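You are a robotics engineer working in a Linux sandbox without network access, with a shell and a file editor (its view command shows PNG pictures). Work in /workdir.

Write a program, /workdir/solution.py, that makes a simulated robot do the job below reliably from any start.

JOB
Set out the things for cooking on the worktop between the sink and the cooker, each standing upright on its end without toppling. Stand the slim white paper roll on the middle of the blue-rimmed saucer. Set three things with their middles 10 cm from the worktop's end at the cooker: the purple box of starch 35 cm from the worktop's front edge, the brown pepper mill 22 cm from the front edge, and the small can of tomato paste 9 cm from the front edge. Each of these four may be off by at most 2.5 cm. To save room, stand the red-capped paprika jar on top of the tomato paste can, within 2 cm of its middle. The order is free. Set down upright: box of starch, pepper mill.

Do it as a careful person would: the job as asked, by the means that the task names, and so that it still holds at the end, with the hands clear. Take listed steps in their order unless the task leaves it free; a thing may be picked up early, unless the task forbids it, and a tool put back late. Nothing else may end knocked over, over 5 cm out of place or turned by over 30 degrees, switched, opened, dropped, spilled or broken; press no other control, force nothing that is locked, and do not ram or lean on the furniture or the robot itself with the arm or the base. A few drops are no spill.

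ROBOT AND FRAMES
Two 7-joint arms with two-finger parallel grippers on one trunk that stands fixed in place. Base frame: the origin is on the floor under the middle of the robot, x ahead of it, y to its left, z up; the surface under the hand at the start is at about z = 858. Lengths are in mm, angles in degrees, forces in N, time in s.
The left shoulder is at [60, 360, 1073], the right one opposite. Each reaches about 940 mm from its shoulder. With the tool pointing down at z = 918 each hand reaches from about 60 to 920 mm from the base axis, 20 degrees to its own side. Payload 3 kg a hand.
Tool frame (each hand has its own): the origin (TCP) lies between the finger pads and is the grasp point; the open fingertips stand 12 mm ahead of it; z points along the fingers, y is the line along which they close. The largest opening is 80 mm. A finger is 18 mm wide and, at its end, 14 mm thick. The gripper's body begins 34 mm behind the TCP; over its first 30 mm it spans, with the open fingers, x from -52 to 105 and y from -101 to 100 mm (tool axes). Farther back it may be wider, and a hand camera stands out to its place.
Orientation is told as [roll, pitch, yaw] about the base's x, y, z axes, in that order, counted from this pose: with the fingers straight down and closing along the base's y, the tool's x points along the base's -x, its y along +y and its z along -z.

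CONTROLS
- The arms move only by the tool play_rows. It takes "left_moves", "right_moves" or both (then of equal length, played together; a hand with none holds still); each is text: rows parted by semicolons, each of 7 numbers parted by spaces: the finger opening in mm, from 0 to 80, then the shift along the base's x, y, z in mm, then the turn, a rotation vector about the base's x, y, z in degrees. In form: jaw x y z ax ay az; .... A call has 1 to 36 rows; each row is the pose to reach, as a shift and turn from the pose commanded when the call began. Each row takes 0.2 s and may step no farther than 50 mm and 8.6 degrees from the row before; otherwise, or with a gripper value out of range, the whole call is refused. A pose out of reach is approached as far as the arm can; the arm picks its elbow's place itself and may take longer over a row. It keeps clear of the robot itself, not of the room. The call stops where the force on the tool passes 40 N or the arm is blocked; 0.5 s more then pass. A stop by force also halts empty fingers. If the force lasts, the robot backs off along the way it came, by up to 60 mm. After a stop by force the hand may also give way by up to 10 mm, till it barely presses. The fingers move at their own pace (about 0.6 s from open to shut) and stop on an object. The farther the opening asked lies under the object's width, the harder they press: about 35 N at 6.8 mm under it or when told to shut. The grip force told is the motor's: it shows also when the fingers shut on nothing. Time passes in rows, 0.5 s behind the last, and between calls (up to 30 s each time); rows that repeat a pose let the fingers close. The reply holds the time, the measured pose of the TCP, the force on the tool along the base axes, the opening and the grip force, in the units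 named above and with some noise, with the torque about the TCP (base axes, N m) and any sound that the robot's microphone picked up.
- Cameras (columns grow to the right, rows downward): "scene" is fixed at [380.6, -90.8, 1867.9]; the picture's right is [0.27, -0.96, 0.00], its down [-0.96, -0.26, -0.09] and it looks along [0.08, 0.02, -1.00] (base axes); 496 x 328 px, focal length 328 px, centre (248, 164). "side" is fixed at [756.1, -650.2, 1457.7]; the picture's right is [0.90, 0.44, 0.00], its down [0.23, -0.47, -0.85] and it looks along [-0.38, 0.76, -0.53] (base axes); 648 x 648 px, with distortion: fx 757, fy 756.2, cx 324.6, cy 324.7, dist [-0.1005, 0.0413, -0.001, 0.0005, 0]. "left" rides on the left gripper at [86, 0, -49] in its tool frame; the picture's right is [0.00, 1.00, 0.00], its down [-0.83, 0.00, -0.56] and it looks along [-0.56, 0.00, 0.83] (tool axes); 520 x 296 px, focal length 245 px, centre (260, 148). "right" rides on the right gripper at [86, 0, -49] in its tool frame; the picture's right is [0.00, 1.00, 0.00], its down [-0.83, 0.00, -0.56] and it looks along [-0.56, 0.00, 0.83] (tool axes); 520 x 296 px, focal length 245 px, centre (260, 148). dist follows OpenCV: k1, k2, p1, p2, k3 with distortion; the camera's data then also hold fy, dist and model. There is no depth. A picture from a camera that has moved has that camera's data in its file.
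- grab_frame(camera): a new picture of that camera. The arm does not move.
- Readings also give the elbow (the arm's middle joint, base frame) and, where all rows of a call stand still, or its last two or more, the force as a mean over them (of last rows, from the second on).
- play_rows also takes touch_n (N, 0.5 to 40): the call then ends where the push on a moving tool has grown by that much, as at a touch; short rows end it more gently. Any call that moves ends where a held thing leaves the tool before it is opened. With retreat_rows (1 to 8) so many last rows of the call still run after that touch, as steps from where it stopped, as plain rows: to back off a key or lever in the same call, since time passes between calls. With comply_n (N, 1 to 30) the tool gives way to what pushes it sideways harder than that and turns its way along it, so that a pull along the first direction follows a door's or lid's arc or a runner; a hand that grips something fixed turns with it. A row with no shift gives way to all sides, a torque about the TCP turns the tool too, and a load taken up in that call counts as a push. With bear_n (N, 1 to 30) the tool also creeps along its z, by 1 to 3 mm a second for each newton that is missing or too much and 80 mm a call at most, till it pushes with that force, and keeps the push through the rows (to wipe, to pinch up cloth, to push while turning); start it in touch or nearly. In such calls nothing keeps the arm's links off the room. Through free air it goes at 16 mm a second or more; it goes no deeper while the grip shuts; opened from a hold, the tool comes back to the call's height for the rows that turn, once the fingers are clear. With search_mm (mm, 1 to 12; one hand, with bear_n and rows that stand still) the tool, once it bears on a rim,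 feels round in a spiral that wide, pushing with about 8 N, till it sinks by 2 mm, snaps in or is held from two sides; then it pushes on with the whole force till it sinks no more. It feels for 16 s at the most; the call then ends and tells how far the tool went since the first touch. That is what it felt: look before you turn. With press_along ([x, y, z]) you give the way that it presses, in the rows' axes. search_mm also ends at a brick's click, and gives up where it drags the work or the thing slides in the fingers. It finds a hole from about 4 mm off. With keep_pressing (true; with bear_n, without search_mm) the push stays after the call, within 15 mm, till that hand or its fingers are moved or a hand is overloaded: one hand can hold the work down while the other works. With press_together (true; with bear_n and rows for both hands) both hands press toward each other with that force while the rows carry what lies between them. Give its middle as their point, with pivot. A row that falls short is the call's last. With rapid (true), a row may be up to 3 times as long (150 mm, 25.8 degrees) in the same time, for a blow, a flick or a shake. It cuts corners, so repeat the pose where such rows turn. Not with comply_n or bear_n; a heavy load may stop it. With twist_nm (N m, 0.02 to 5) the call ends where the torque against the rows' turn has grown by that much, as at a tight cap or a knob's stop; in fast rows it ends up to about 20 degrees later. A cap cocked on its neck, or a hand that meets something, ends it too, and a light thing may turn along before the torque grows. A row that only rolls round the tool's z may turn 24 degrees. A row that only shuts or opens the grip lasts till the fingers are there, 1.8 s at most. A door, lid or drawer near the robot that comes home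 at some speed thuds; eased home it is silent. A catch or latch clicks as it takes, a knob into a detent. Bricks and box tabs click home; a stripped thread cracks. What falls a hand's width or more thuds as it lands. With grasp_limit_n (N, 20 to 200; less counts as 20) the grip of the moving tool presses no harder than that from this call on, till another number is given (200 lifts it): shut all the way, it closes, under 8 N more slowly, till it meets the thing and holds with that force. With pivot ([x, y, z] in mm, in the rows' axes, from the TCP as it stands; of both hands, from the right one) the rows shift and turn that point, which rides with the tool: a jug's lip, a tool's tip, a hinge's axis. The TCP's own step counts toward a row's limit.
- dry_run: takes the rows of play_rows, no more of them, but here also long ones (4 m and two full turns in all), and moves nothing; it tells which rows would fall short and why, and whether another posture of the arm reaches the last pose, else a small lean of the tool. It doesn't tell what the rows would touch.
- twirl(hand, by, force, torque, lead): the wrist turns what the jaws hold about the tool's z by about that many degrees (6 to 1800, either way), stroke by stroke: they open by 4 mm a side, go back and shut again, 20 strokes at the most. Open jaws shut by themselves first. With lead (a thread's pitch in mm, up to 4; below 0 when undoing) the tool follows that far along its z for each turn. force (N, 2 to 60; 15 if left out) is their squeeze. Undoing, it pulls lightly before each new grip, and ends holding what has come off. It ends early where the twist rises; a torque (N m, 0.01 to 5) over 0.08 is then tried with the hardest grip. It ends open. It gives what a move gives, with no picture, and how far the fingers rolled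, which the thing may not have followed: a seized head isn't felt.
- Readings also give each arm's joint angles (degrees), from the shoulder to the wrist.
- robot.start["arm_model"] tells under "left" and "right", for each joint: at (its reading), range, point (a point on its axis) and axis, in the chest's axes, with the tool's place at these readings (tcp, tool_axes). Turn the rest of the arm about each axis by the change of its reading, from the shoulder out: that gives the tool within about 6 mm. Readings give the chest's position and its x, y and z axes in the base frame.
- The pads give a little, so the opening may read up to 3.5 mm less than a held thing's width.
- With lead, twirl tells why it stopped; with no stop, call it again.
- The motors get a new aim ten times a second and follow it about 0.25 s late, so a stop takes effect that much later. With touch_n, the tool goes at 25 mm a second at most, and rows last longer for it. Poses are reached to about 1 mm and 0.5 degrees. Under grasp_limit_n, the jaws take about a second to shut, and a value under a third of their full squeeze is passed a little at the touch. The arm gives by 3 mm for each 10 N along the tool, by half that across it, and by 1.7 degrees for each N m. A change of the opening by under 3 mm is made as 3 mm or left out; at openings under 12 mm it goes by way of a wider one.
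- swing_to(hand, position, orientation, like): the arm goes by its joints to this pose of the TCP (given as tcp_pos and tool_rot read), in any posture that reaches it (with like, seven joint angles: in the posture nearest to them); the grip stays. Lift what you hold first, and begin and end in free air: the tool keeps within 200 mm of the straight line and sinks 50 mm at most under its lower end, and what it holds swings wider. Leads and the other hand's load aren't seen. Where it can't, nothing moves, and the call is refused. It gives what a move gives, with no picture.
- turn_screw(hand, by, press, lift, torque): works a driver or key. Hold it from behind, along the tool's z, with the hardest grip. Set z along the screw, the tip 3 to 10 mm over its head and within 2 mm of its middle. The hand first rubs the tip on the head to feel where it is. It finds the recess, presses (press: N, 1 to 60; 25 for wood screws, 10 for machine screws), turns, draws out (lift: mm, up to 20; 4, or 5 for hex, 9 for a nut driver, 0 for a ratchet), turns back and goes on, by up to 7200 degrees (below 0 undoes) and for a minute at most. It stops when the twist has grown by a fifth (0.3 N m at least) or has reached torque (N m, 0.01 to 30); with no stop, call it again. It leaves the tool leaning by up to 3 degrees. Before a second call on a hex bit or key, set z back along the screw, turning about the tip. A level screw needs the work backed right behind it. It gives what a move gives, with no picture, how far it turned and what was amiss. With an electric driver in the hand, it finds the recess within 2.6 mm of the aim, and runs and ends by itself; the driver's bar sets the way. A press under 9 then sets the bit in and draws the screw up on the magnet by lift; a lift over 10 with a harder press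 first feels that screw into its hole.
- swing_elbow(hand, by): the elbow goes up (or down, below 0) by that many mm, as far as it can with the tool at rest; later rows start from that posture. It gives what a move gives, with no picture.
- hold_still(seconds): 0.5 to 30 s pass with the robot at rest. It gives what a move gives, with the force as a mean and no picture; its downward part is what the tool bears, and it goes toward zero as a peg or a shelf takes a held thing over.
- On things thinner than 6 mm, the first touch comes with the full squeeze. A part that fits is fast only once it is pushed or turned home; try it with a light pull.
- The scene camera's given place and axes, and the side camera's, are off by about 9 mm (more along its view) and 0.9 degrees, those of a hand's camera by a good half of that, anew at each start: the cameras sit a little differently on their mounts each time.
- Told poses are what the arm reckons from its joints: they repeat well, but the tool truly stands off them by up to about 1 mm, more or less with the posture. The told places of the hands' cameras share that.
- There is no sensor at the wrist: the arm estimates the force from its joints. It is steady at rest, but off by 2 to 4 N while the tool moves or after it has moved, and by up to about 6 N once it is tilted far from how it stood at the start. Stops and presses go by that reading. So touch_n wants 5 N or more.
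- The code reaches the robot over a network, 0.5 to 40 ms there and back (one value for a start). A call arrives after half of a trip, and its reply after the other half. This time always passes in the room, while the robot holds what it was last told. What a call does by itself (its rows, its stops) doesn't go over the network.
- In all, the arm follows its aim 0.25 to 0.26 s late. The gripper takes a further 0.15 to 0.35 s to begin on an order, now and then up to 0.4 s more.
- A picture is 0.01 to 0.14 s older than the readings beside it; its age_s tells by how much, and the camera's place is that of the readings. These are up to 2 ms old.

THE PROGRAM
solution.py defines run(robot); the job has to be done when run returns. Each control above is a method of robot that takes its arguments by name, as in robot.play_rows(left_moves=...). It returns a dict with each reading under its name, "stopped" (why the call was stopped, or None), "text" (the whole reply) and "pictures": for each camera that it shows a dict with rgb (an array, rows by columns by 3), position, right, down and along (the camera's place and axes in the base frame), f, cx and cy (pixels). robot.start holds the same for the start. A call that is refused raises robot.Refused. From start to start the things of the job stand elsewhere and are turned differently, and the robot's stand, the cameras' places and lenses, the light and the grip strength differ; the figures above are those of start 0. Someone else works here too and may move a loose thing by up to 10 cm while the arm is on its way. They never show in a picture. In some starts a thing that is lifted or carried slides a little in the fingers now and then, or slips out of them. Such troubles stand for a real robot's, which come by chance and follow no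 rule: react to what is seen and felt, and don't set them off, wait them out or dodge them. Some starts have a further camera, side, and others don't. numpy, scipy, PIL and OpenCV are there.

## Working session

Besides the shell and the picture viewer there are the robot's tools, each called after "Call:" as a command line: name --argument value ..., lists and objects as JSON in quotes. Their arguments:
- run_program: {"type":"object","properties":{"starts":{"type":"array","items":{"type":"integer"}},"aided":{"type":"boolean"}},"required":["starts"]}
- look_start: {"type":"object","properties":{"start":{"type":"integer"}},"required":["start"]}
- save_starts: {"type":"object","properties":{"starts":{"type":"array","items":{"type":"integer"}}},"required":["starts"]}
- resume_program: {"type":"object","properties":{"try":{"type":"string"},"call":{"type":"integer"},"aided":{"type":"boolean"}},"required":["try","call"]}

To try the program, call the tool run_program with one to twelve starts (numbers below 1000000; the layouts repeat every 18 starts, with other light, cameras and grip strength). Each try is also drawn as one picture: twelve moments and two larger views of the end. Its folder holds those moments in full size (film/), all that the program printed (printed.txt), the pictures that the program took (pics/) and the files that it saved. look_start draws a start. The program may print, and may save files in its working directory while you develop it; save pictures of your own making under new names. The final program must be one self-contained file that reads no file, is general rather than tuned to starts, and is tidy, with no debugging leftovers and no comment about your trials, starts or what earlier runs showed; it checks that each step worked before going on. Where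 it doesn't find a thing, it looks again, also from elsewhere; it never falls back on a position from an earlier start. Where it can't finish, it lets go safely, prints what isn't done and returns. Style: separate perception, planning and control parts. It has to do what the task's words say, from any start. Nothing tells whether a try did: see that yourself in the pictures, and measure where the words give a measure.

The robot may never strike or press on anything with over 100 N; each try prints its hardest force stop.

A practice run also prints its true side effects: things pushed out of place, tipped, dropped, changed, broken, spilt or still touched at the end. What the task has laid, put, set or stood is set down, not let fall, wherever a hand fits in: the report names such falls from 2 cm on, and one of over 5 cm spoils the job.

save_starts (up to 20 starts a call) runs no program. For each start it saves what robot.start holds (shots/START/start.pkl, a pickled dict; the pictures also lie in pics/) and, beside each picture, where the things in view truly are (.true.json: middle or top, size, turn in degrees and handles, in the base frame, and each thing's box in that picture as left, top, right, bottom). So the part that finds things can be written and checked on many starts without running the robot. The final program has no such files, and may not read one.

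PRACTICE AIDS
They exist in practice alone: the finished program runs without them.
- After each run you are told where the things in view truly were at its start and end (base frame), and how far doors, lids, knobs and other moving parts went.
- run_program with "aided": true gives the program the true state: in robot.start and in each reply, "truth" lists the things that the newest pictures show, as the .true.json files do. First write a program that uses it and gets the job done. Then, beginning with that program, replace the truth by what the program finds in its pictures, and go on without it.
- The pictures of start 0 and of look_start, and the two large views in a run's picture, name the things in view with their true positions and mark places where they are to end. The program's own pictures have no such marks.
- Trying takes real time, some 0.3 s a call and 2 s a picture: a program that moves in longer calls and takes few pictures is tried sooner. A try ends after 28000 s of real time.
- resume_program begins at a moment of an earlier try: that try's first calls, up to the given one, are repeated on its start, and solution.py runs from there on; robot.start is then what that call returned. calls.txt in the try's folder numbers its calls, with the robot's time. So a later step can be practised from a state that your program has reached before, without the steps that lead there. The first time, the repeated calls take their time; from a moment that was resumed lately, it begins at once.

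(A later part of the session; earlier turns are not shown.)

Call:
run_program --starts '[100,101,102,103,104,105,106,107,108,109,110,111]' --aided true

```text
start 100: the program ran to its end; ended at 381 s after 312 calls; force stops 0; side effects: none; picture: runs/007_start100/film.png
truly, at the start (base frame, mm): paper towel roll middle [641.0, -100.0, 975.0], turned 71.0 degrees; saucer middle [403.0, 171.0, 879.0], turned 96.0 degrees; box of starch middle [580.0, 90.0, 933.0], turned 180.0 degrees; sink worktop top [500.0, -20.0, 868.0], turned 180.0 degrees; pepper mill middle [553.0, 273.0, 958.0], turned 116.0 degrees; tin middle [324.0, -95.0, 903.0], turned -166.0 degrees; spice jar middle [426.0, 46.0, 915.0], turned -177.0 degrees; oven mitt middle [847.0, 184.0, 1237.0], turned 34.0 degrees; turner middle [849.0, 100.0, 1204.0], turned 0.0 degrees; masher middle [849.0, -195.0, 1216.0], turned 0.0 degrees; skimmer middle [849.0, -100.0, 1206.0], turned 180.0 degrees; ladle middle [854.0, -5.0, 1210.0], turned 180.0 degrees; burner cap middle [413.0, -413.0, 876.0], turned -90.0 degrees; pan grate middle [533.0, -413.0, 874.0], turned -90.0 degrees; dish rag middle [722.0, 196.0, 880.0], its own corners [[739.0, 198.0, 870.0], [813.0, 102.0, 869.0], [617.0, 110.0, 901.0], [653.0, 288.0, 870.0]], 51% lying open; colander middle [824.0, 361.0, 1177.0], turned 176.0 degrees
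truly, at the end (base frame, mm): paper towel roll middle [405.0, 169.0, 983.0], turned 86.0 degrees; saucer middle [403.0, 171.0, 879.0], turned 96.0 degrees; box of starch middle [638.0, -170.0, 933.0], turned 180.0 degrees; sink worktop top [500.0, -20.0, 868.0], turned 180.0 degrees; pepper mill middle [510.0, -171.0, 958.0], turned 115.0 degrees; tin middle [380.0, -170.0, 903.0], turned -166.0 degrees; spice jar middle [383.0, -169.0, 985.0], turned 153.0 degrees; burner cap middle [413.0, -413.0, 876.0], turned -90.0 degrees; pan grate middle [533.0, -413.0, 874.0], turned -90.0 degrees
truly, parts that move: gas cooker ignition button slides from 0 (shut) to 3 (open) mm: -0 at the start, -0 to -0 on the way, -0 at the end; gas cooker oven light button slides from 0 (shut) to 3 (open) mm: -0 at the start, -0 to -0 on the way, -0 at the end; cutlery chest top drawer slides from 0 (shut) to 366 (open) mm: 0 at the start, 0 to 0 on the way, 0 at the end; gas cooker timer turns from 0 (shut) to 240 (open) degrees: 0 at the start, 0 to 0 on the way, 0 at the end; gas cooker oven knob turns from 0 (shut) to 270 (open) degrees: 0 at the start, 0 to 0 on the way, 0 at the end; gas cooker front left knob turns from 0 (shut) to 160 (open) degrees: 0 at the start, 0 to 0 on the way, 0 at the end; cold tap turns from 0 (shut) to 120 (open) degrees: 0 at the start, 0 to 0 on the way, 0 at the end; gas cooker hob cover turns from 0 (shut) to 92 (open) degrees: 91 at the start, 91 to 91 on the way, 91 at the end
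Setback with the pepper mill: something is not where it was.
All five things stand at their places.
calls 313 cpu 64

start 101: the program ran to its end; ended at 329 s after 295 calls; force stops 0; side effects: none; picture: runs/007_start101/film.png
truly, at the start (base frame, mm): paper towel roll middle [710.0, -168.0, 975.0], turned 72.0 degrees; saucer middle [501.0, 111.0, 879.0], turned 87.0 degrees; box of starch middle [630.0, 90.0, 933.0], turned 180.0 degrees; sink worktop top [550.0, -20.0, 868.0], turned 180.0 degrees; pepper mill middle [623.0, 264.0, 958.0], turned -173.0 degrees; tin middle [374.0, -60.0, 903.0], turned -107.0 degrees; spice jar middle [703.0, 4.0, 915.0], turned -117.0 degrees; colander middle [874.0, 361.0, 1177.0], turned 176.0 degrees; oven mitt middle [897.0, 184.0, 1237.0], turned 34.0 degrees; pan grate middle [583.0, -413.0, 874.0], turned -90.0 degrees; turner middle [899.0, 100.0, 1204.0], turned 0.0 degrees; masher middle [899.0, -195.0, 1216.0], turned 0.0 degrees; mixer tap spout middle [807.0, 510.0, 1052.0], turned to 0.0 degrees (shut -60.0, open 60.0); dish rag middle [772.0, 196.0, 880.0], its own corners [[789.0, 198.0, 870.0], [863.0, 102.0, 869.0], [667.0, 110.0, 901.0], [703.0, 288.0, 870.0]], 51% lying open; burner cap middle [463.0, -413.0, 876.0], turned -90.0 degrees; burner cap middle [703.0, -413.0, 876.0], turned -90.0 degrees
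truly, at the end (base frame, mm): paper towel roll middle [503.0, 107.0, 983.0], turned 73.0 degrees; saucer middle [501.0, 111.0, 879.0], turned 87.0 degrees; box of starch middle [684.0, -173.0, 933.0], turned 75.0 degrees; sink worktop top [550.0, -20.0, 868.0], turned 180.0 degrees; pepper mill middle [557.0, -174.0, 958.0], turned 177.0 degrees; tin middle [424.0, -170.0, 903.0], turned -108.0 degrees; spice jar middle [425.0, -170.0, 985.0], turned -150.0 degrees; burner cap middle [463.0, -413.0, 876.0], turned -90.0 degrees
truly, parts that move: mixer tap spout turns from -60 (shut) to 60 (open) degrees: 0 at the start, 0 to 0 on the way, 0 at the end; gas cooker hob cover turns from 0 (shut) to 92 (open) degrees: 91 at the start, 91 to 91 on the way, 91 at the end; gas cooker ignition button slides from 0 (shut) to 3 (open) mm: -0 at the start, -0 to -0 on the way, -0 at the end; gas cooker oven light button slides from 0 (shut) to 3 (open) mm: -0 at the start, -0 to -0 on the way, -0 at the end; gas cooker timer turns from 0 (shut) to 240 (open) degrees: 0 at the start, 0 to 0 on the way, 0 at the end; gas cooker oven knob turns from 0 (shut) to 270 (open) degrees: 0 at the start, 0 to 0 on the way, 0 at the end; cutlery chest top drawer slides from 0 (shut) to 366 (open) mm: 0 at the start, 0 to 0 on the way, 0 at the end; cold tap turns from 0 (shut) to 120 (open) degrees: 0 at the start, 0 to 0 on the way, 0 at the end
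Setback with the paprika jar: stopped in row 8 (right hand): the held thing left the tool.
All five things stand at their places.
calls 296 cpu 57

start 102: the program ran to its end; ended at 280 s after 240 calls; force stops 0; side effects: none; picture: runs/007_start102/film.png
truly, at the start (base frame, mm): paper towel roll middle [675.0, -95.0, 975.0], turned -70.0 degrees; saucer middle [485.0, 173.0, 879.0], turned 128.0 degrees; box of starch middle [680.0, 90.0, 933.0], turned 180.0 degrees; sink worktop top [600.0, -20.0, 868.0], turned 180.0 degrees; pepper mill middle [661.0, 245.0, 958.0], turned 113.0 degrees; tin middle [454.0, -3.0, 903.0], turned -15.0 degrees; spice jar middle [582.0, -93.0, 915.0], turned 171.0 degrees; dish rag middle [822.0, 196.0, 880.0], its own corners [[839.0, 198.0, 870.0], [913.0, 101.0, 869.0], [717.0, 110.0, 901.0], [753.0, 288.0, 870.0]], 51% lying open; oven mitt middle [947.0, 184.0, 1237.0], turned 34.0 degrees; turner middle [949.0, 100.0, 1204.0], turned 0.0 degrees; mixer tap spout middle [857.0, 510.0, 1052.0], turned to 0.0 degrees (shut -60.0, open 60.0); masher middle [949.0, -195.0, 1216.0], turned 0.0 degrees; pan grate middle [633.0, -413.0, 874.0], turned -90.0 degrees; burner cap middle [513.0, -413.0, 876.0], turned -90.0 degrees; cold tap middle [899.0, 445.0, 936.0], turned to 0.0 degrees (shut 0.0, open 120.0); skimmer middle [949.0, -100.0, 1206.0], turned 180.0 degrees
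truly, at the end (base frame, mm): paper towel roll middle [486.0, 170.0, 983.0], turned -69.0 degrees; saucer middle [485.0, 173.0, 879.0], turned 128.0 degrees; box of starch middle [739.0, -170.0, 933.0], turned -180.0 degrees; sink worktop top [600.0, -20.0, 868.0], turned 180.0 degrees; pepper mill middle [611.0, -171.0, 958.0], turned 82.0 degrees; tin middle [479.0, -170.0, 903.0], turned -15.0 degrees; spice jar middle [480.0, -169.0, 985.0], turned 171.0 degrees; burner cap middle [513.0, -413.0, 876.0], turned -90.0 degrees; pan grate middle [633.0, -413.0, 874.0], turned -90.0 degrees
truly, parts that move: mixer tap spout turns from -60 (shut) to 60 (open) degrees: 0 at the start, 0 to 0 on the way, 0 at the end; cold tap turns from 0 (shut) to 120 (open) degrees: 0 at the start, 0 to 0 on the way, 0 at the end; gas cooker hob cover turns from 0 (shut) to 92 (open) degrees: 91 at the start, 91 to 91 on the way, 91 at the end; gas cooker ignition button slides from 0 (shut) to 3 (open) mm: -0 at the start, -0 to -0 on the way, -0 at the end; cutlery chest top drawer slides from 0 (shut) to 366 (open) mm: 0 at the start, 0 to 0 on the way, 0 at the end; gas cooker timer turns from 0 (shut) to 240 (open) degrees: 0 at the start, 0 to 0 on the way, 0 at the end; gas cooker oven knob turns from 0 (shut) to 270 (open) degrees: 0 at the start, 0 to 0 on the way, 0 at the end; gas cooker front left knob turns from 0 (shut) to 160 (open) degrees: 0 at the start, 0 to 0 on the way, 0 at the end
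All five things stand at their places.
calls 241 cpu 50

start 103: the program ran to its end; ended at 339 s after 307 calls; force stops 0; side effects: none; picture: runs/007_start103/film.png
truly, at the start (base frame, mm): paper towel roll middle [569.0, -164.0, 975.0], turned 98.0 degrees; saucer middle [375.0, 70.0, 879.0], turned 98.0 degrees; box of starch middle [580.0, 40.0, 933.0], turned 180.0 degrees; sink worktop top [500.0, -70.0, 868.0], turned -180.0 degrees; pepper mill middle [569.0, 113.0, 958.0], turned 156.0 degrees; tin middle [337.0, -99.0, 903.0], turned 155.0 degrees; spice jar middle [466.0, -73.0, 915.0], turned 159.0 degrees; oven mitt middle [847.0, 134.0, 1237.0], turned 34.0 degrees; turner middle [849.0, 50.0, 1204.0], turned 0.0 degrees; colander middle [824.0, 312.0, 1177.0], turned 176.0 degrees; dish rag middle [721.0, 146.0, 880.0], its own corners [[739.0, 149.0, 870.0], [813.0, 52.0, 869.0], [617.0, 61.0, 900.0], [653.0, 238.0, 870.0]], 51% lying open; ladle middle [854.0, -55.0, 1210.0], turned 180.0 degrees; burner cap middle [413.0, -463.0, 876.0], turned -90.0 degrees; mixer tap spout middle [757.0, 460.0, 1052.0], turned to 0.0 degrees (shut -60.0, open 60.0); pan grate middle [533.0, -463.0, 874.0], turned -90.0 degrees; cold tap middle [799.0, 396.0, 936.0], turned to 0.0 degrees (shut 0.0, open 120.0)
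truly, at the end (base frame, mm): paper towel roll middle [374.0, 69.0, 983.0], turned 99.0 degrees; saucer middle [375.0, 70.0, 879.0], turned 98.0 degrees; box of starch middle [640.0, -218.0, 933.0], turned -135.0 degrees; sink worktop top [500.0, -70.0, 868.0], turned -180.0 degrees; pepper mill middle [507.0, -221.0, 958.0], turned 111.0 degrees; tin middle [381.0, -221.0, 903.0], turned 154.0 degrees; spice jar middle [380.0, -221.0, 985.0], turned 144.0 degrees; burner cap middle [413.0, -463.0, 876.0], turned -90.0 degrees; pan grate middle [533.0, -463.0, 874.0], turned -90.0 degrees
truly, parts that move: mixer tap spout turns from -60 (shut) to 60 (open) degrees: 0 at the start, 0 to 0 on the way, 0 at the end; cold tap turns from 0 (shut) to 120 (open) degrees: 0 at the start, 0 to 0 on the way, 0 at the end; gas cooker ignition button slides from 0 (shut) to 3 (open) mm: -0 at the start, -0 to -0 on the way, -0 at the end; cutlery chest top drawer slides from 0 (shut) to 366 (open) mm: 0 at the start, 0 to 0 on the way, 0 at the end; gas cooker timer turns from 0 (shut) to 240 (open) degrees: 0 at the start, 0 to 0 on the way, 0 at the end; gas cooker oven light button slides from 0 (shut) to 3 (open) mm: -0 at the start, -0 to -0 on the way, -0 at the end; gas cooker oven knob turns from 0 (shut) to 270 (open) degrees: 0 at the start, 0 to 0 on the way, 0 at the end; gas cooker hob cover turns from 0 (shut) to 92 (open) degrees: 91 at the start, 91 to 91 on the way, 91 at the end
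Setback with the pepper mill: no way to stand it down was found.
All five things stand at their places.
calls 308 cpu 58

start 104: the program ran to its end; ended at 304 s after 268 calls; force stops 0; side effects: none; picture: runs/007_start104/film.png
truly, at the start (base frame, mm): paper towel roll middle [720.0, -67.0, 975.0], turned 53.0 degrees; saucer middle [477.0, 241.0, 879.0], turned 59.0 degrees; box of starch middle [630.0, 140.0, 933.0], turned 180.0 degrees; sink worktop top [550.0, 30.0, 868.0], turned 180.0 degrees; pepper mill middle [621.0, 225.0, 958.0], turned -96.0 degrees; tin middle [378.0, -182.0, 903.0], turned 150.0 degrees; spice jar middle [536.0, -23.0, 915.0], turned -60.0 degrees; burner cap middle [463.0, -363.0, 876.0], turned -90.0 degrees; pan grate middle [583.0, -363.0, 874.0], turned -90.0 degrees; turner middle [899.0, 150.0, 1204.0], turned 0.0 degrees; burner cap middle [703.0, -363.0, 876.0], turned -90.0 degrees; colander middle [874.0, 411.0, 1177.0], turned 176.0 degrees; ladle middle [904.0, 45.0, 1210.0], turned 180.0 degrees; dish rag middle [772.0, 246.0, 880.0], its own corners [[789.0, 248.0, 870.0], [863.0, 152.0, 869.0], [667.0, 160.0, 900.0], [703.0, 338.0, 870.0]], 51% lying open
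truly, at the end (base frame, mm): paper towel roll middle [478.0, 241.0, 983.0], turned 55.0 degrees; saucer middle [477.0, 241.0, 879.0], turned 59.0 degrees; box of starch middle [687.0, -120.0, 933.0], turned -135.0 degrees; sink worktop top [550.0, 30.0, 868.0], turned 180.0 degrees; pepper mill middle [557.0, -121.0, 958.0], turned -81.0 degrees; tin middle [428.0, -120.0, 903.0], turned -165.0 degrees; spice jar middle [429.0, -120.0, 985.0], turned -45.0 degrees; burner cap middle [463.0, -363.0, 876.0], turned -90.0 degrees
truly, parts that move: gas cooker timer turns from 0 (shut) to 240 (open) degrees: 0 at the start, 0 to 0 on the way, 0 at the end; gas cooker oven knob turns from 0 (shut) to 270 (open) degrees: 0 at the start, 0 to 0 on the way, 0 at the end; gas cooker ignition button slides from 0 (shut) to 3 (open) mm: -0 at the start, -0 to -0 on the way, -0 at the end; mixer tap spout turns from -60 (shut) to 60 (open) degrees: 0 at the start, 0 to 0 on the way, 0 at the end; cold tap turns from 0 (shut) to 120 (open) degrees: 0 at the start, 0 to 0 on the way, 0 at the end; cutlery chest top drawer slides from 0 (shut) to 366 (open) mm: 0 at the start, 0 to 0 on the way, 0 at the end; gas cooker hob cover turns from 0 (shut) to 92 (open) degrees: 91 at the start, 91 to 91 on the way, 91 at the end; gas cooker oven light button slides from 0 (shut) to 3 (open) mm: -0 at the start, -0 to -0 on the way, -0 at the end
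All five things stand at their places.
calls 269 cpu 54

start 105: the program ran to its end; ended at 289 s after 256 calls; force stops 0; side effects: none; picture: runs/007_start105/film.png
truly, at the start (base frame, mm): paper towel roll middle [778.0, -100.0, 975.0], turned 152.0 degrees; saucer middle [490.0, 197.0, 879.0], turned -28.0 degrees; box of starch middle [680.0, 90.0, 933.0], turned 180.0 degrees; sink worktop top [600.0, -20.0, 868.0], turned -180.0 degrees; pepper mill middle [661.0, 242.0, 958.0], turned -43.0 degrees; tin middle [422.0, -125.0, 903.0], turned -139.0 degrees; spice jar middle [648.0, -74.0, 915.0], turned 25.0 degrees; oven mitt middle [947.0, 184.0, 1237.0], turned 34.0 degrees; turner middle [949.0, 100.0, 1204.0], turned 0.0 degrees; masher middle [949.0, -195.0, 1216.0], turned 0.0 degrees; pan grate middle [633.0, -413.0, 874.0], turned -90.0 degrees; colander middle [924.0, 362.0, 1177.0], turned 176.0 degrees; burner cap middle [513.0, -413.0, 876.0], turned -90.0 degrees; gas cooker hob cover middle [923.0, -533.0, 1168.0], turned to 91.0 degrees (shut 0.0, open 92.0); ladle middle [954.0, -5.0, 1210.0], turned 180.0 degrees; burner cap middle [753.0, -413.0, 876.0], turned -90.0 degrees
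truly, at the end (base frame, mm): paper towel roll middle [487.0, 197.0, 983.0], turned 150.0 degrees; saucer middle [490.0, 197.0, 879.0], turned -28.0 degrees; box of starch middle [735.0, -172.0, 933.0], turned -135.0 degrees; sink worktop top [600.0, -20.0, 868.0], turned -180.0 degrees; pepper mill middle [604.0, -172.0, 958.0], turned -44.0 degrees; tin middle [475.0, -167.0, 903.0], turned -139.0 degrees; spice jar middle [476.0, -167.0, 985.0], turned 55.0 degrees; burner cap middle [513.0, -413.0, 876.0], turned -90.0 degrees
truly, parts that move: gas cooker hob cover turns from 0 (shut) to 92 (open) degrees: 91 at the start, 91 to 91 on the way, 91 at the end; gas cooker ignition button slides from 0 (shut) to 3 (open) mm: -0 at the start, -0 to -0 on the way, -0 at the end; gas cooker oven light button slides from 0 (shut) to 3 (open) mm: -0 at the start, -0 to -0 on the way, -0 at the end; gas cooker timer turns from 0 (shut) to 240 (open) degrees: 0 at the start, 0 to 0 on the way, 0 at the end; gas cooker oven knob turns from 0 (shut) to 270 (open) degrees: 0 at the start, 0 to 0 on the way, 0 at the end; cutlery chest top drawer slides from 0 (shut) to 366 (open) mm: 0 at the start, 0 to 0 on the way, 0 at the end; gas cooker front left knob turns from 0 (shut) to 160 (open) degrees: 0 at the start, 0 to 0 on the way, 0 at the end; mixer tap spout turns from -60 (shut) to 60 (open) degrees: 0 at the start, 0 to 0 on the way, 0 at the end
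All five things stand at their places.
calls 257 cpu 49

start 106: the program ran to its end; ended at 350 s after 301 calls; force stops 0; side effects: none; picture: runs/007_start106/film.png
truly, at the start (base frame, mm): paper towel roll middle [654.0, -271.0, 975.0], turned 63.0 degrees; saucer middle [455.0, 132.0, 879.0], turned -46.0 degrees; box of starch middle [630.0, 40.0, 933.0], turned 180.0 degrees; sink worktop top [550.0, -70.0, 868.0], turned -180.0 degrees; pepper mill middle [619.0, 219.0, 958.0], turned -19.0 degrees; tin middle [593.0, -105.0, 903.0], turned -101.0 degrees; spice jar middle [480.0, -19.0, 915.0], turned -42.0 degrees; burner cap middle [463.0, -463.0, 876.0], turned -90.0 degrees; pan grate middle [583.0, -463.0, 874.0], turned -90.0 degrees; burner cap middle [703.0, -463.0, 876.0], turned -90.0 degrees; kettle lid middle [703.0, -703.0, 1037.0], turned 80.0 degrees
truly, at the end (base frame, mm): paper towel roll middle [454.0, 133.0, 983.0], turned 63.0 degrees; saucer middle [455.0, 132.0, 879.0], turned -46.0 degrees; box of starch middle [684.0, -223.0, 933.0], turned 180.0 degrees; sink worktop top [550.0, -70.0, 868.0], turned -180.0 degrees; pepper mill middle [557.0, -221.0, 958.0], turned -19.0 degrees; tin middle [427.0, -219.0, 903.0], turned -99.0 degrees; spice jar middle [428.0, -216.0, 985.0], turned -50.0 degrees; burner cap middle [463.0, -463.0, 876.0], turned -90.0 degrees; cooker hood fan slider middle [448.0, -423.0, 1705.0], slid to 0.0 (shut 0.0, open 69.0)
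truly, parts that move: cooker hood fan slider slides from 0 (shut) to 69 (open) mm: 0 at the start, 0 to 0 on the way, 0 at the end; gas cooker ignition button slides from 0 (shut) to 3 (open) mm: -0 at the start, -0 to -0 on the way, -0 at the end; gas cooker hob cover turns from 0 (shut) to 92 (open) degrees: 91 at the start, 91 to 91 on the way, 91 at the end; cutlery chest top drawer slides from 0 (shut) to 366 (open) mm: 0 at the start, 0 to 0 on the way, 0 at the end; cold tap turns from 0 (shut) to 120 (open) degrees: 0 at the start, 0 to 0 on the way, 0 at the end; gas cooker timer turns from 0 (shut) to 240 (open) degrees: 0 at the start, 0 to 0 on the way, 0 at the end; gas cooker oven knob turns from 0 (shut) to 270 (open) degrees: 0 at the start, 0 to 0 on the way, 0 at the end; gas cooker front left knob turns from 0 (shut) to 160 (open) degrees: 0 at the start, 0 to 0 on the way, 0 at the end
Setback with the tomato paste can: something is not where it was.
All five things stand at their places.
calls 302 cpu 57

start 107: the program ran to its end; ended at 342 s after 292 calls; force stops 0; side effects: none; picture: runs/007_start107/film.png
truly, at the start (base frame, mm): paper towel roll middle [752.0, 16.0, 975.0], turned -57.0 degrees; saucer middle [489.0, 147.0, 879.0], turned 78.0 degrees; box of starch middle [680.0, 90.0, 933.0], turned 180.0 degrees; sink worktop top [600.0, -20.0, 868.0], turned 180.0 degrees; pepper mill middle [651.0, 171.0, 958.0], turned 88.0 degrees; tin middle [459.0, 13.0, 903.0], turned -104.0 degrees; spice jar middle [647.0, -35.0, 915.0], turned 88.0 degrees; burner cap middle [513.0, -413.0, 876.0], turned -90.0 degrees; pan grate middle [633.0, -413.0, 874.0], turned -90.0 degrees; gas cooker ignition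 button middle [365.0, -343.0, 813.0], slid to -0.0 (shut 0.0, open 3.0); burner cap middle [753.0, -413.0, 876.0], turned -90.0 degrees; gas cooker oven light button middle [365.0, -423.0, 813.0], slid to -0.0 (shut 0.0, open 3.0); colander middle [924.0, 361.0, 1177.0], turned 176.0 degrees; oven mitt middle [947.0, 184.0, 1237.0], turned 34.0 degrees; masher middle [949.0, -195.0, 1216.0], turned 0.0 degrees; gas cooker timer middle [352.0, -348.0, 762.0], turned to 0.0 degrees (shut 0.0, open 240.0)
truly, at the end (base frame, mm): paper towel roll middle [490.0, 147.0, 983.0], turned -60.0 degrees; saucer middle [489.0, 147.0, 879.0], turned 78.0 degrees; box of starch middle [739.0, -172.0, 933.0], turned -135.0 degrees; sink worktop top [600.0, -20.0, 868.0], turned 180.0 degrees; pepper mill middle [610.0, -172.0, 958.0], turned 103.0 degrees; tin middle [479.0, -170.0, 903.0], turned -107.0 degrees; spice jar middle [479.0, -170.0, 985.0], turned 74.0 degrees; burner cap middle [513.0, -413.0, 876.0], turned -90.0 degrees
truly, parts that move: gas cooker ignition button slides from 0 (shut) to 3 (open) mm: -0 at the start, -0 to -0 on the way, -0 at the end; gas cooker oven light button slides from 0 (shut) to 3 (open) mm: -0 at the start, -0 to -0 on the way, -0 at the end; gas cooker timer turns from 0 (shut) to 240 (open) degrees: 0 at the start, 0 to 0 on the way, 0 at the end; gas cooker oven knob turns from 0 (shut) to 270 (open) degrees: 0 at the start, 0 to 0 on the way, 0 at the end; gas cooker front left knob turns from 0 (shut) to 160 (open) degrees: 0 at the start, 0 to 0 on the way, 0 at the end; cutlery chest top drawer slides from 0 (shut) to 366 (open) mm: 0 at the start, 0 to 0 on the way, 0 at the end; mixer tap spout turns from -60 (shut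) to 60 (open) degrees: 0 at the start, 0 to 0 on the way, 0 at the end; cold tap turns from 0 (shut) to 120 (open) degrees: 0 at the start, 0 to 0 on the way, 0 at the end
Setback with the tomato paste can: something is not where it was.
All five things stand at their places.
calls 293 cpu 62

start 108: the program ran to its end; ended at 282 s after 239 calls; force stops 0; side effects: none; picture: runs/007_start108/film.png
truly, at the start (base frame, mm): paper towel roll middle [634.0, -185.0, 975.0], turned -72.0 degrees; saucer middle [384.0, 131.0, 879.0], turned -1.0 degrees; box of starch middle [580.0, 40.0, 933.0], turned 180.0 degrees; sink worktop top [500.0, -70.0, 868.0], turned -180.0 degrees; pepper mill middle [552.0, 221.0, 958.0], turned -90.0 degrees; tin middle [401.0, -53.0, 903.0], turned -180.0 degrees; spice jar middle [479.0, -139.0, 915.0], turned -130.0 degrees; pan grate middle [533.0, -463.0, 874.0], turned -90.0 degrees; burner cap middle [413.0, -463.0, 876.0], turned -90.0 degrees; burner cap middle [653.0, -463.0, 876.0], turned -90.0 degrees; dish rag middle [721.0, 146.0, 880.0], its own corners [[739.0, 149.0, 870.0], [813.0, 52.0, 869.0], [617.0, 61.0, 901.0], [653.0, 238.0, 870.0]], 51% lying open; colander middle [824.0, 312.0, 1177.0], turned 176.0 degrees; ladle middle [854.0, -55.0, 1210.0], turned 180.0 degrees; gas cooker hob cover middle [823.0, -583.0, 1168.0], turned to 91.0 degrees (shut 0.0, open 92.0)
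truly, at the end (base frame, mm): paper towel roll middle [385.0, 130.0, 983.0], turned -55.0 degrees; saucer middle [384.0, 131.0, 879.0], turned -1.0 degrees; box of starch middle [638.0, -221.0, 933.0], turned 180.0 degrees; sink worktop top [500.0, -70.0, 868.0], turned -180.0 degrees; pepper mill middle [509.0, -223.0, 958.0], turned -105.0 degrees; tin middle [380.0, -220.0, 903.0], turned -165.0 degrees; spice jar middle [377.0, -221.0, 985.0], turned -130.0 degrees; burner cap middle [413.0, -463.0, 876.0], turned -90.0 degrees
truly, parts that move: gas cooker hob cover turns from 0 (shut) to 92 (open) degrees: 91 at the start, 91 to 91 on the way, 91 at the end; gas cooker timer turns from 0 (shut) to 240 (open) degrees: 0 at the start, 0 to 0 on the way, 0 at the end; gas cooker ignition button slides from 0 (shut) to 3 (open) mm: -0 at the start, -0 to -0 on the way, -0 at the end; cutlery chest top drawer slides from 0 (shut) to 366 (open) mm: 0 at the start, 0 to 0 on the way, 0 at the end; gas cooker oven knob turns from 0 (shut) to 270 (open) degrees: 0 at the start, 0 to 0 on the way, 0 at the end; gas cooker front left knob turns from 0 (shut) to 160 (open) degrees: 0 at the start, 0 to 0 on the way, 0 at the end; cold tap turns from 0 (shut) to 120 (open) degrees: 0 at the start, 0 to 0 on the way, 0 at the end; mixer tap spout turns from -60 (shut) to 60 (open) degrees: 0 at the start, 0 to 0 on the way, 0 at the end
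All five things stand at their places.
calls 240 cpu 52

start 109: the program ran to its end; ended at 365 s after 312 calls; force stops 0; side effects: none; picture: runs/007_start109/film.png
truly, at the start (base frame, mm): paper towel roll middle [714.0, -39.0, 975.0], turned -1.0 degrees; saucer middle [517.0, 176.0, 879.0], turned -140.0 degrees; box of starch middle [680.0, 90.0, 933.0], turned 180.0 degrees; sink worktop top [600.0, -20.0, 868.0], turned -180.0 degrees; pepper mill middle [670.0, 220.0, 958.0], turned -180.0 degrees; tin middle [468.0, -26.0, 903.0], turned 83.0 degrees; spice jar middle [637.0, -85.0, 915.0], turned 31.0 degrees; pan grate middle [633.0, -413.0, 874.0], turned -90.0 degrees; colander middle [924.0, 362.0, 1177.0], turned 176.0 degrees; burner cap middle [513.0, -413.0, 876.0], turned -90.0 degrees; oven mitt middle [947.0, 184.0, 1237.0], turned 34.0 degrees; masher middle [949.0, -195.0, 1216.0], turned 0.0 degrees; burner cap middle [753.0, -413.0, 876.0], turned -90.0 degrees; mixer tap spout middle [857.0, 510.0, 1052.0], turned to 0.0 degrees (shut -60.0, open 60.0); dish rag middle [821.0, 196.0, 880.0], its own corners [[839.0, 199.0, 870.0], [913.0, 102.0, 869.0], [717.0, 111.0, 900.0], [753.0, 288.0, 870.0]], 51% lying open; turner middle [949.0, 100.0, 1204.0], turned 0.0 degrees
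truly, at the end (base frame, mm): paper towel roll middle [517.0, 173.0, 983.0], turned -1.0 degrees; saucer middle [517.0, 176.0, 879.0], turned -140.0 degrees; box of starch middle [741.0, -168.0, 933.0], turned -135.0 degrees; sink worktop top [600.0, -20.0, 868.0], turned -180.0 degrees; pepper mill middle [612.0, -171.0, 958.0], turned 165.0 degrees; tin middle [481.0, -171.0, 903.0], turned 87.0 degrees; spice jar middle [473.0, -173.0, 985.0], turned 33.0 degrees; burner cap middle [513.0, -413.0, 876.0], turned -90.0 degrees; pan grate middle [633.0, -413.0, 874.0], turned -90.0 degrees
truly, parts that move: mixer tap spout turns from -60 (shut) to 60 (open) degrees: 0 at the start, 0 to 0 on the way, 0 at the end; gas cooker hob cover turns from 0 (shut) to 92 (open) degrees: 91 at the start, 91 to 91 on the way, 91 at the end; gas cooker ignition button slides from 0 (shut) to 3 (open) mm: -0 at the start, -0 to -0 on the way, -0 at the end; cutlery chest top drawer slides from 0 (shut) to 366 (open) mm: 0 at the start, 0 to 0 on the way, 0 at the end; gas cooker timer turns from 0 (shut) to 240 (open) degrees: 0 at the start, 0 to 0 on the way, 0 at the end; gas cooker oven knob turns from 0 (shut) to 270 (open) degrees: 0 at the start, 0 to 0 on the way, 0 at the end; gas cooker front left knob turns from 0 (shut) to 160 (open) degrees: 0 at the start, 0 to 0 on the way, 0 at the end; gas cooker back left knob turns from 0 (shut) to 160 (open) degrees: 0 at the start, 0 to 0 on the way, 0 at the end
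Setback with the tomato paste can: something is not where it was.
All five things stand at their places.
calls 313 cpu 56

start 110: the program ran to its end; ended at 296 s after 254 calls; force stops 0; side effects: none; picture: runs/007_start110/film.png
truly, at the start (base frame, mm): paper towel roll middle [777.0, -33.0, 975.0], turned -113.0 degrees; saucer middle [527.0, 130.0, 879.0], turned 173.0 degrees; box of starch middle [680.0, 90.0, 933.0], turned 180.0 degrees; sink worktop top [600.0, -20.0, 868.0], turned -180.0 degrees; pepper mill middle [638.0, 303.0, 958.0], turned 49.0 degrees; tin middle [557.0, -74.0, 903.0], turned 40.0 degrees; spice jar middle [682.0, -26.0, 915.0], turned 34.0 degrees; pan grate middle [633.0, -413.0, 874.0], turned -90.0 degrees; burner cap middle [513.0, -413.0, 876.0], turned -90.0 degrees; burner cap middle [753.0, -413.0, 876.0], turned -90.0 degrees; dish rag middle [821.0, 196.0, 880.0], its own corners [[839.0, 199.0, 870.0], [913.0, 102.0, 869.0], [717.0, 111.0, 901.0], [753.0, 288.0, 870.0]], 51% lying open; masher middle [949.0, -195.0, 1216.0], turned 0.0 degrees; oven mitt middle [947.0, 184.0, 1237.0], turned 34.0 degrees; colander middle [924.0, 362.0, 1177.0], turned 176.0 degrees; kettle lid middle [753.0, -653.0, 1037.0], turned 80.0 degrees; gas cooker hob cover middle [923.0, -533.0, 1168.0], turned to 91.0 degrees (shut 0.0, open 92.0)
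truly, at the end (base frame, mm): paper towel roll middle [530.0, 127.0, 983.0], turned -112.0 degrees; saucer middle [527.0, 130.0, 879.0], turned 173.0 degrees; box of starch middle [736.0, -174.0, 933.0], turned -150.0 degrees; sink worktop top [600.0, -20.0, 868.0], turned -180.0 degrees; pepper mill middle [607.0, -172.0, 958.0], turned 49.0 degrees; tin middle [478.0, -170.0, 903.0], turned 40.0 degrees; spice jar middle [478.0, -170.0, 985.0], turned 34.0 degrees; burner cap middle [513.0, -413.0, 876.0], turned -90.0 degrees
truly, parts that move: gas cooker hob cover turns from 0 (shut) to 92 (open) degrees: 91 at the start, 91 to 91 on the way, 91 at the end; gas cooker ignition button slides from 0 (shut) to 3 (open) mm: -0 at the start, -0 to -0 on the way, -0 at the end; gas cooker timer turns from 0 (shut) to 240 (open) degrees: 0 at the start, 0 to 0 on the way, 0 at the end; cutlery chest top drawer slides from 0 (shut) to 366 (open) mm: 0 at the start, 0 to 0 on the way, 0 at the end; gas cooker oven knob turns from 0 (shut) to 270 (open) degrees: 0 at the start, 0 to 0 on the way, 0 at the end; gas cooker front left knob turns from 0 (shut) to 160 (open) degrees: 0 at the start, 0 to 0 on the way, 0 at the end; gas cooker back left knob turns from 0 (shut) to 160 (open) degrees: 0 at the start, 0 to 0 on the way, 0 at the end; cold tap turns from 0 (shut) to 120 (open) degrees: 0 at the start, 0 to 0 on the way, 0 at the end
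All five things stand at their places.
calls 255 cpu 60

start 111: the program ran to its end; ended at 370 s after 308 calls; force stops 0; side effects: none; picture: runs/007_start111/film.png
truly, at the start (base frame, mm): paper towel roll middle [675.0, -160.0, 975.0], turned 168.0 degrees; saucer middle [386.0, 156.0, 879.0], turned 108.0 degrees; box of starch middle [580.0, 90.0, 933.0], turned 180.0 degrees; sink worktop top [500.0, -20.0, 868.0], turned 180.0 degrees; pepper mill middle [563.0, 246.0, 958.0], turned -64.0 degrees; tin middle [581.0, -57.0, 903.0], turned 106.0 degrees; spice jar middle [333.0, 15.0, 915.0], turned -36.0 degrees; pan grate middle [533.0, -413.0, 874.0], turned -90.0 degrees; gas cooker hob cover middle [823.0, -533.0, 1168.0], turned to 91.0 degrees (shut 0.0, open 92.0); burner cap middle [653.0, -413.0, 876.0], turned -90.0 degrees; burner cap middle [413.0, -413.0, 876.0], turned -90.0 degrees; kettle middle [656.0, -635.0, 1009.0], turned 80.0 degrees; pan grate middle [533.0, -653.0, 874.0], turned -90.0 degrees; colander middle [824.0, 361.0, 1177.0], turned 176.0 degrees; dish rag middle [722.0, 196.0, 880.0], its own corners [[739.0, 198.0, 870.0], [813.0, 102.0, 869.0], [617.0, 110.0, 901.0], [653.0, 288.0, 870.0]], 51% lying open
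truly, at the end (base frame, mm): paper towel roll middle [386.0, 153.0, 983.0], turned -177.0 degrees; saucer middle [386.0, 156.0, 879.0], turned 108.0 degrees; box of starch middle [641.0, -167.0, 933.0], turned 180.0 degrees; sink worktop top [500.0, -20.0, 868.0], turned 180.0 degrees; pepper mill middle [511.0, -169.0, 958.0], turned -64.0 degrees; tin middle [382.0, -170.0, 903.0], turned 106.0 degrees; spice jar middle [383.0, -170.0, 985.0], turned -53.0 degrees; burner cap middle [413.0, -413.0, 876.0], turned -90.0 degrees; pan grate middle [533.0, -413.0, 874.0], turned -90.0 degrees
truly, parts that move: gas cooker hob cover turns from 0 (shut) to 92 (open) degrees: 91 at the start, 91 to 91 on the way, 91 at the end; gas cooker timer turns from 0 (shut) to 240 (open) degrees: 0 at the start, 0 to 0 on the way, 0 at the end; gas cooker oven knob turns from 0 (shut) to 270 (open) degrees: 0 at the start, 0 to 0 on the way, 0 at the end; gas cooker ignition button slides from 0 (shut) to 3 (open) mm: -0 at the start, -0 to -0 on the way, -0 at the end; cutlery chest top drawer slides from 0 (shut) to 366 (open) mm: 0 at the start, 0 to 0 on the way, 0 at the end; gas cooker front left knob turns from 0 (shut) to 160 (open) degrees: 0 at the start, 0 to 0 on the way, 0 at the end; gas cooker back left knob turns from 0 (shut) to 160 (open) degrees: 0 at the start, 0 to 0 on the way, 0 at the end; cold tap turns from 0 (shut) to 120 (open) degrees: 0 at the start, 0 to 0 on the way, 0 at the end
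Setback with the paprika jar: something is not where it was.
All five things stand at their places.
calls 309 cpu 57
```

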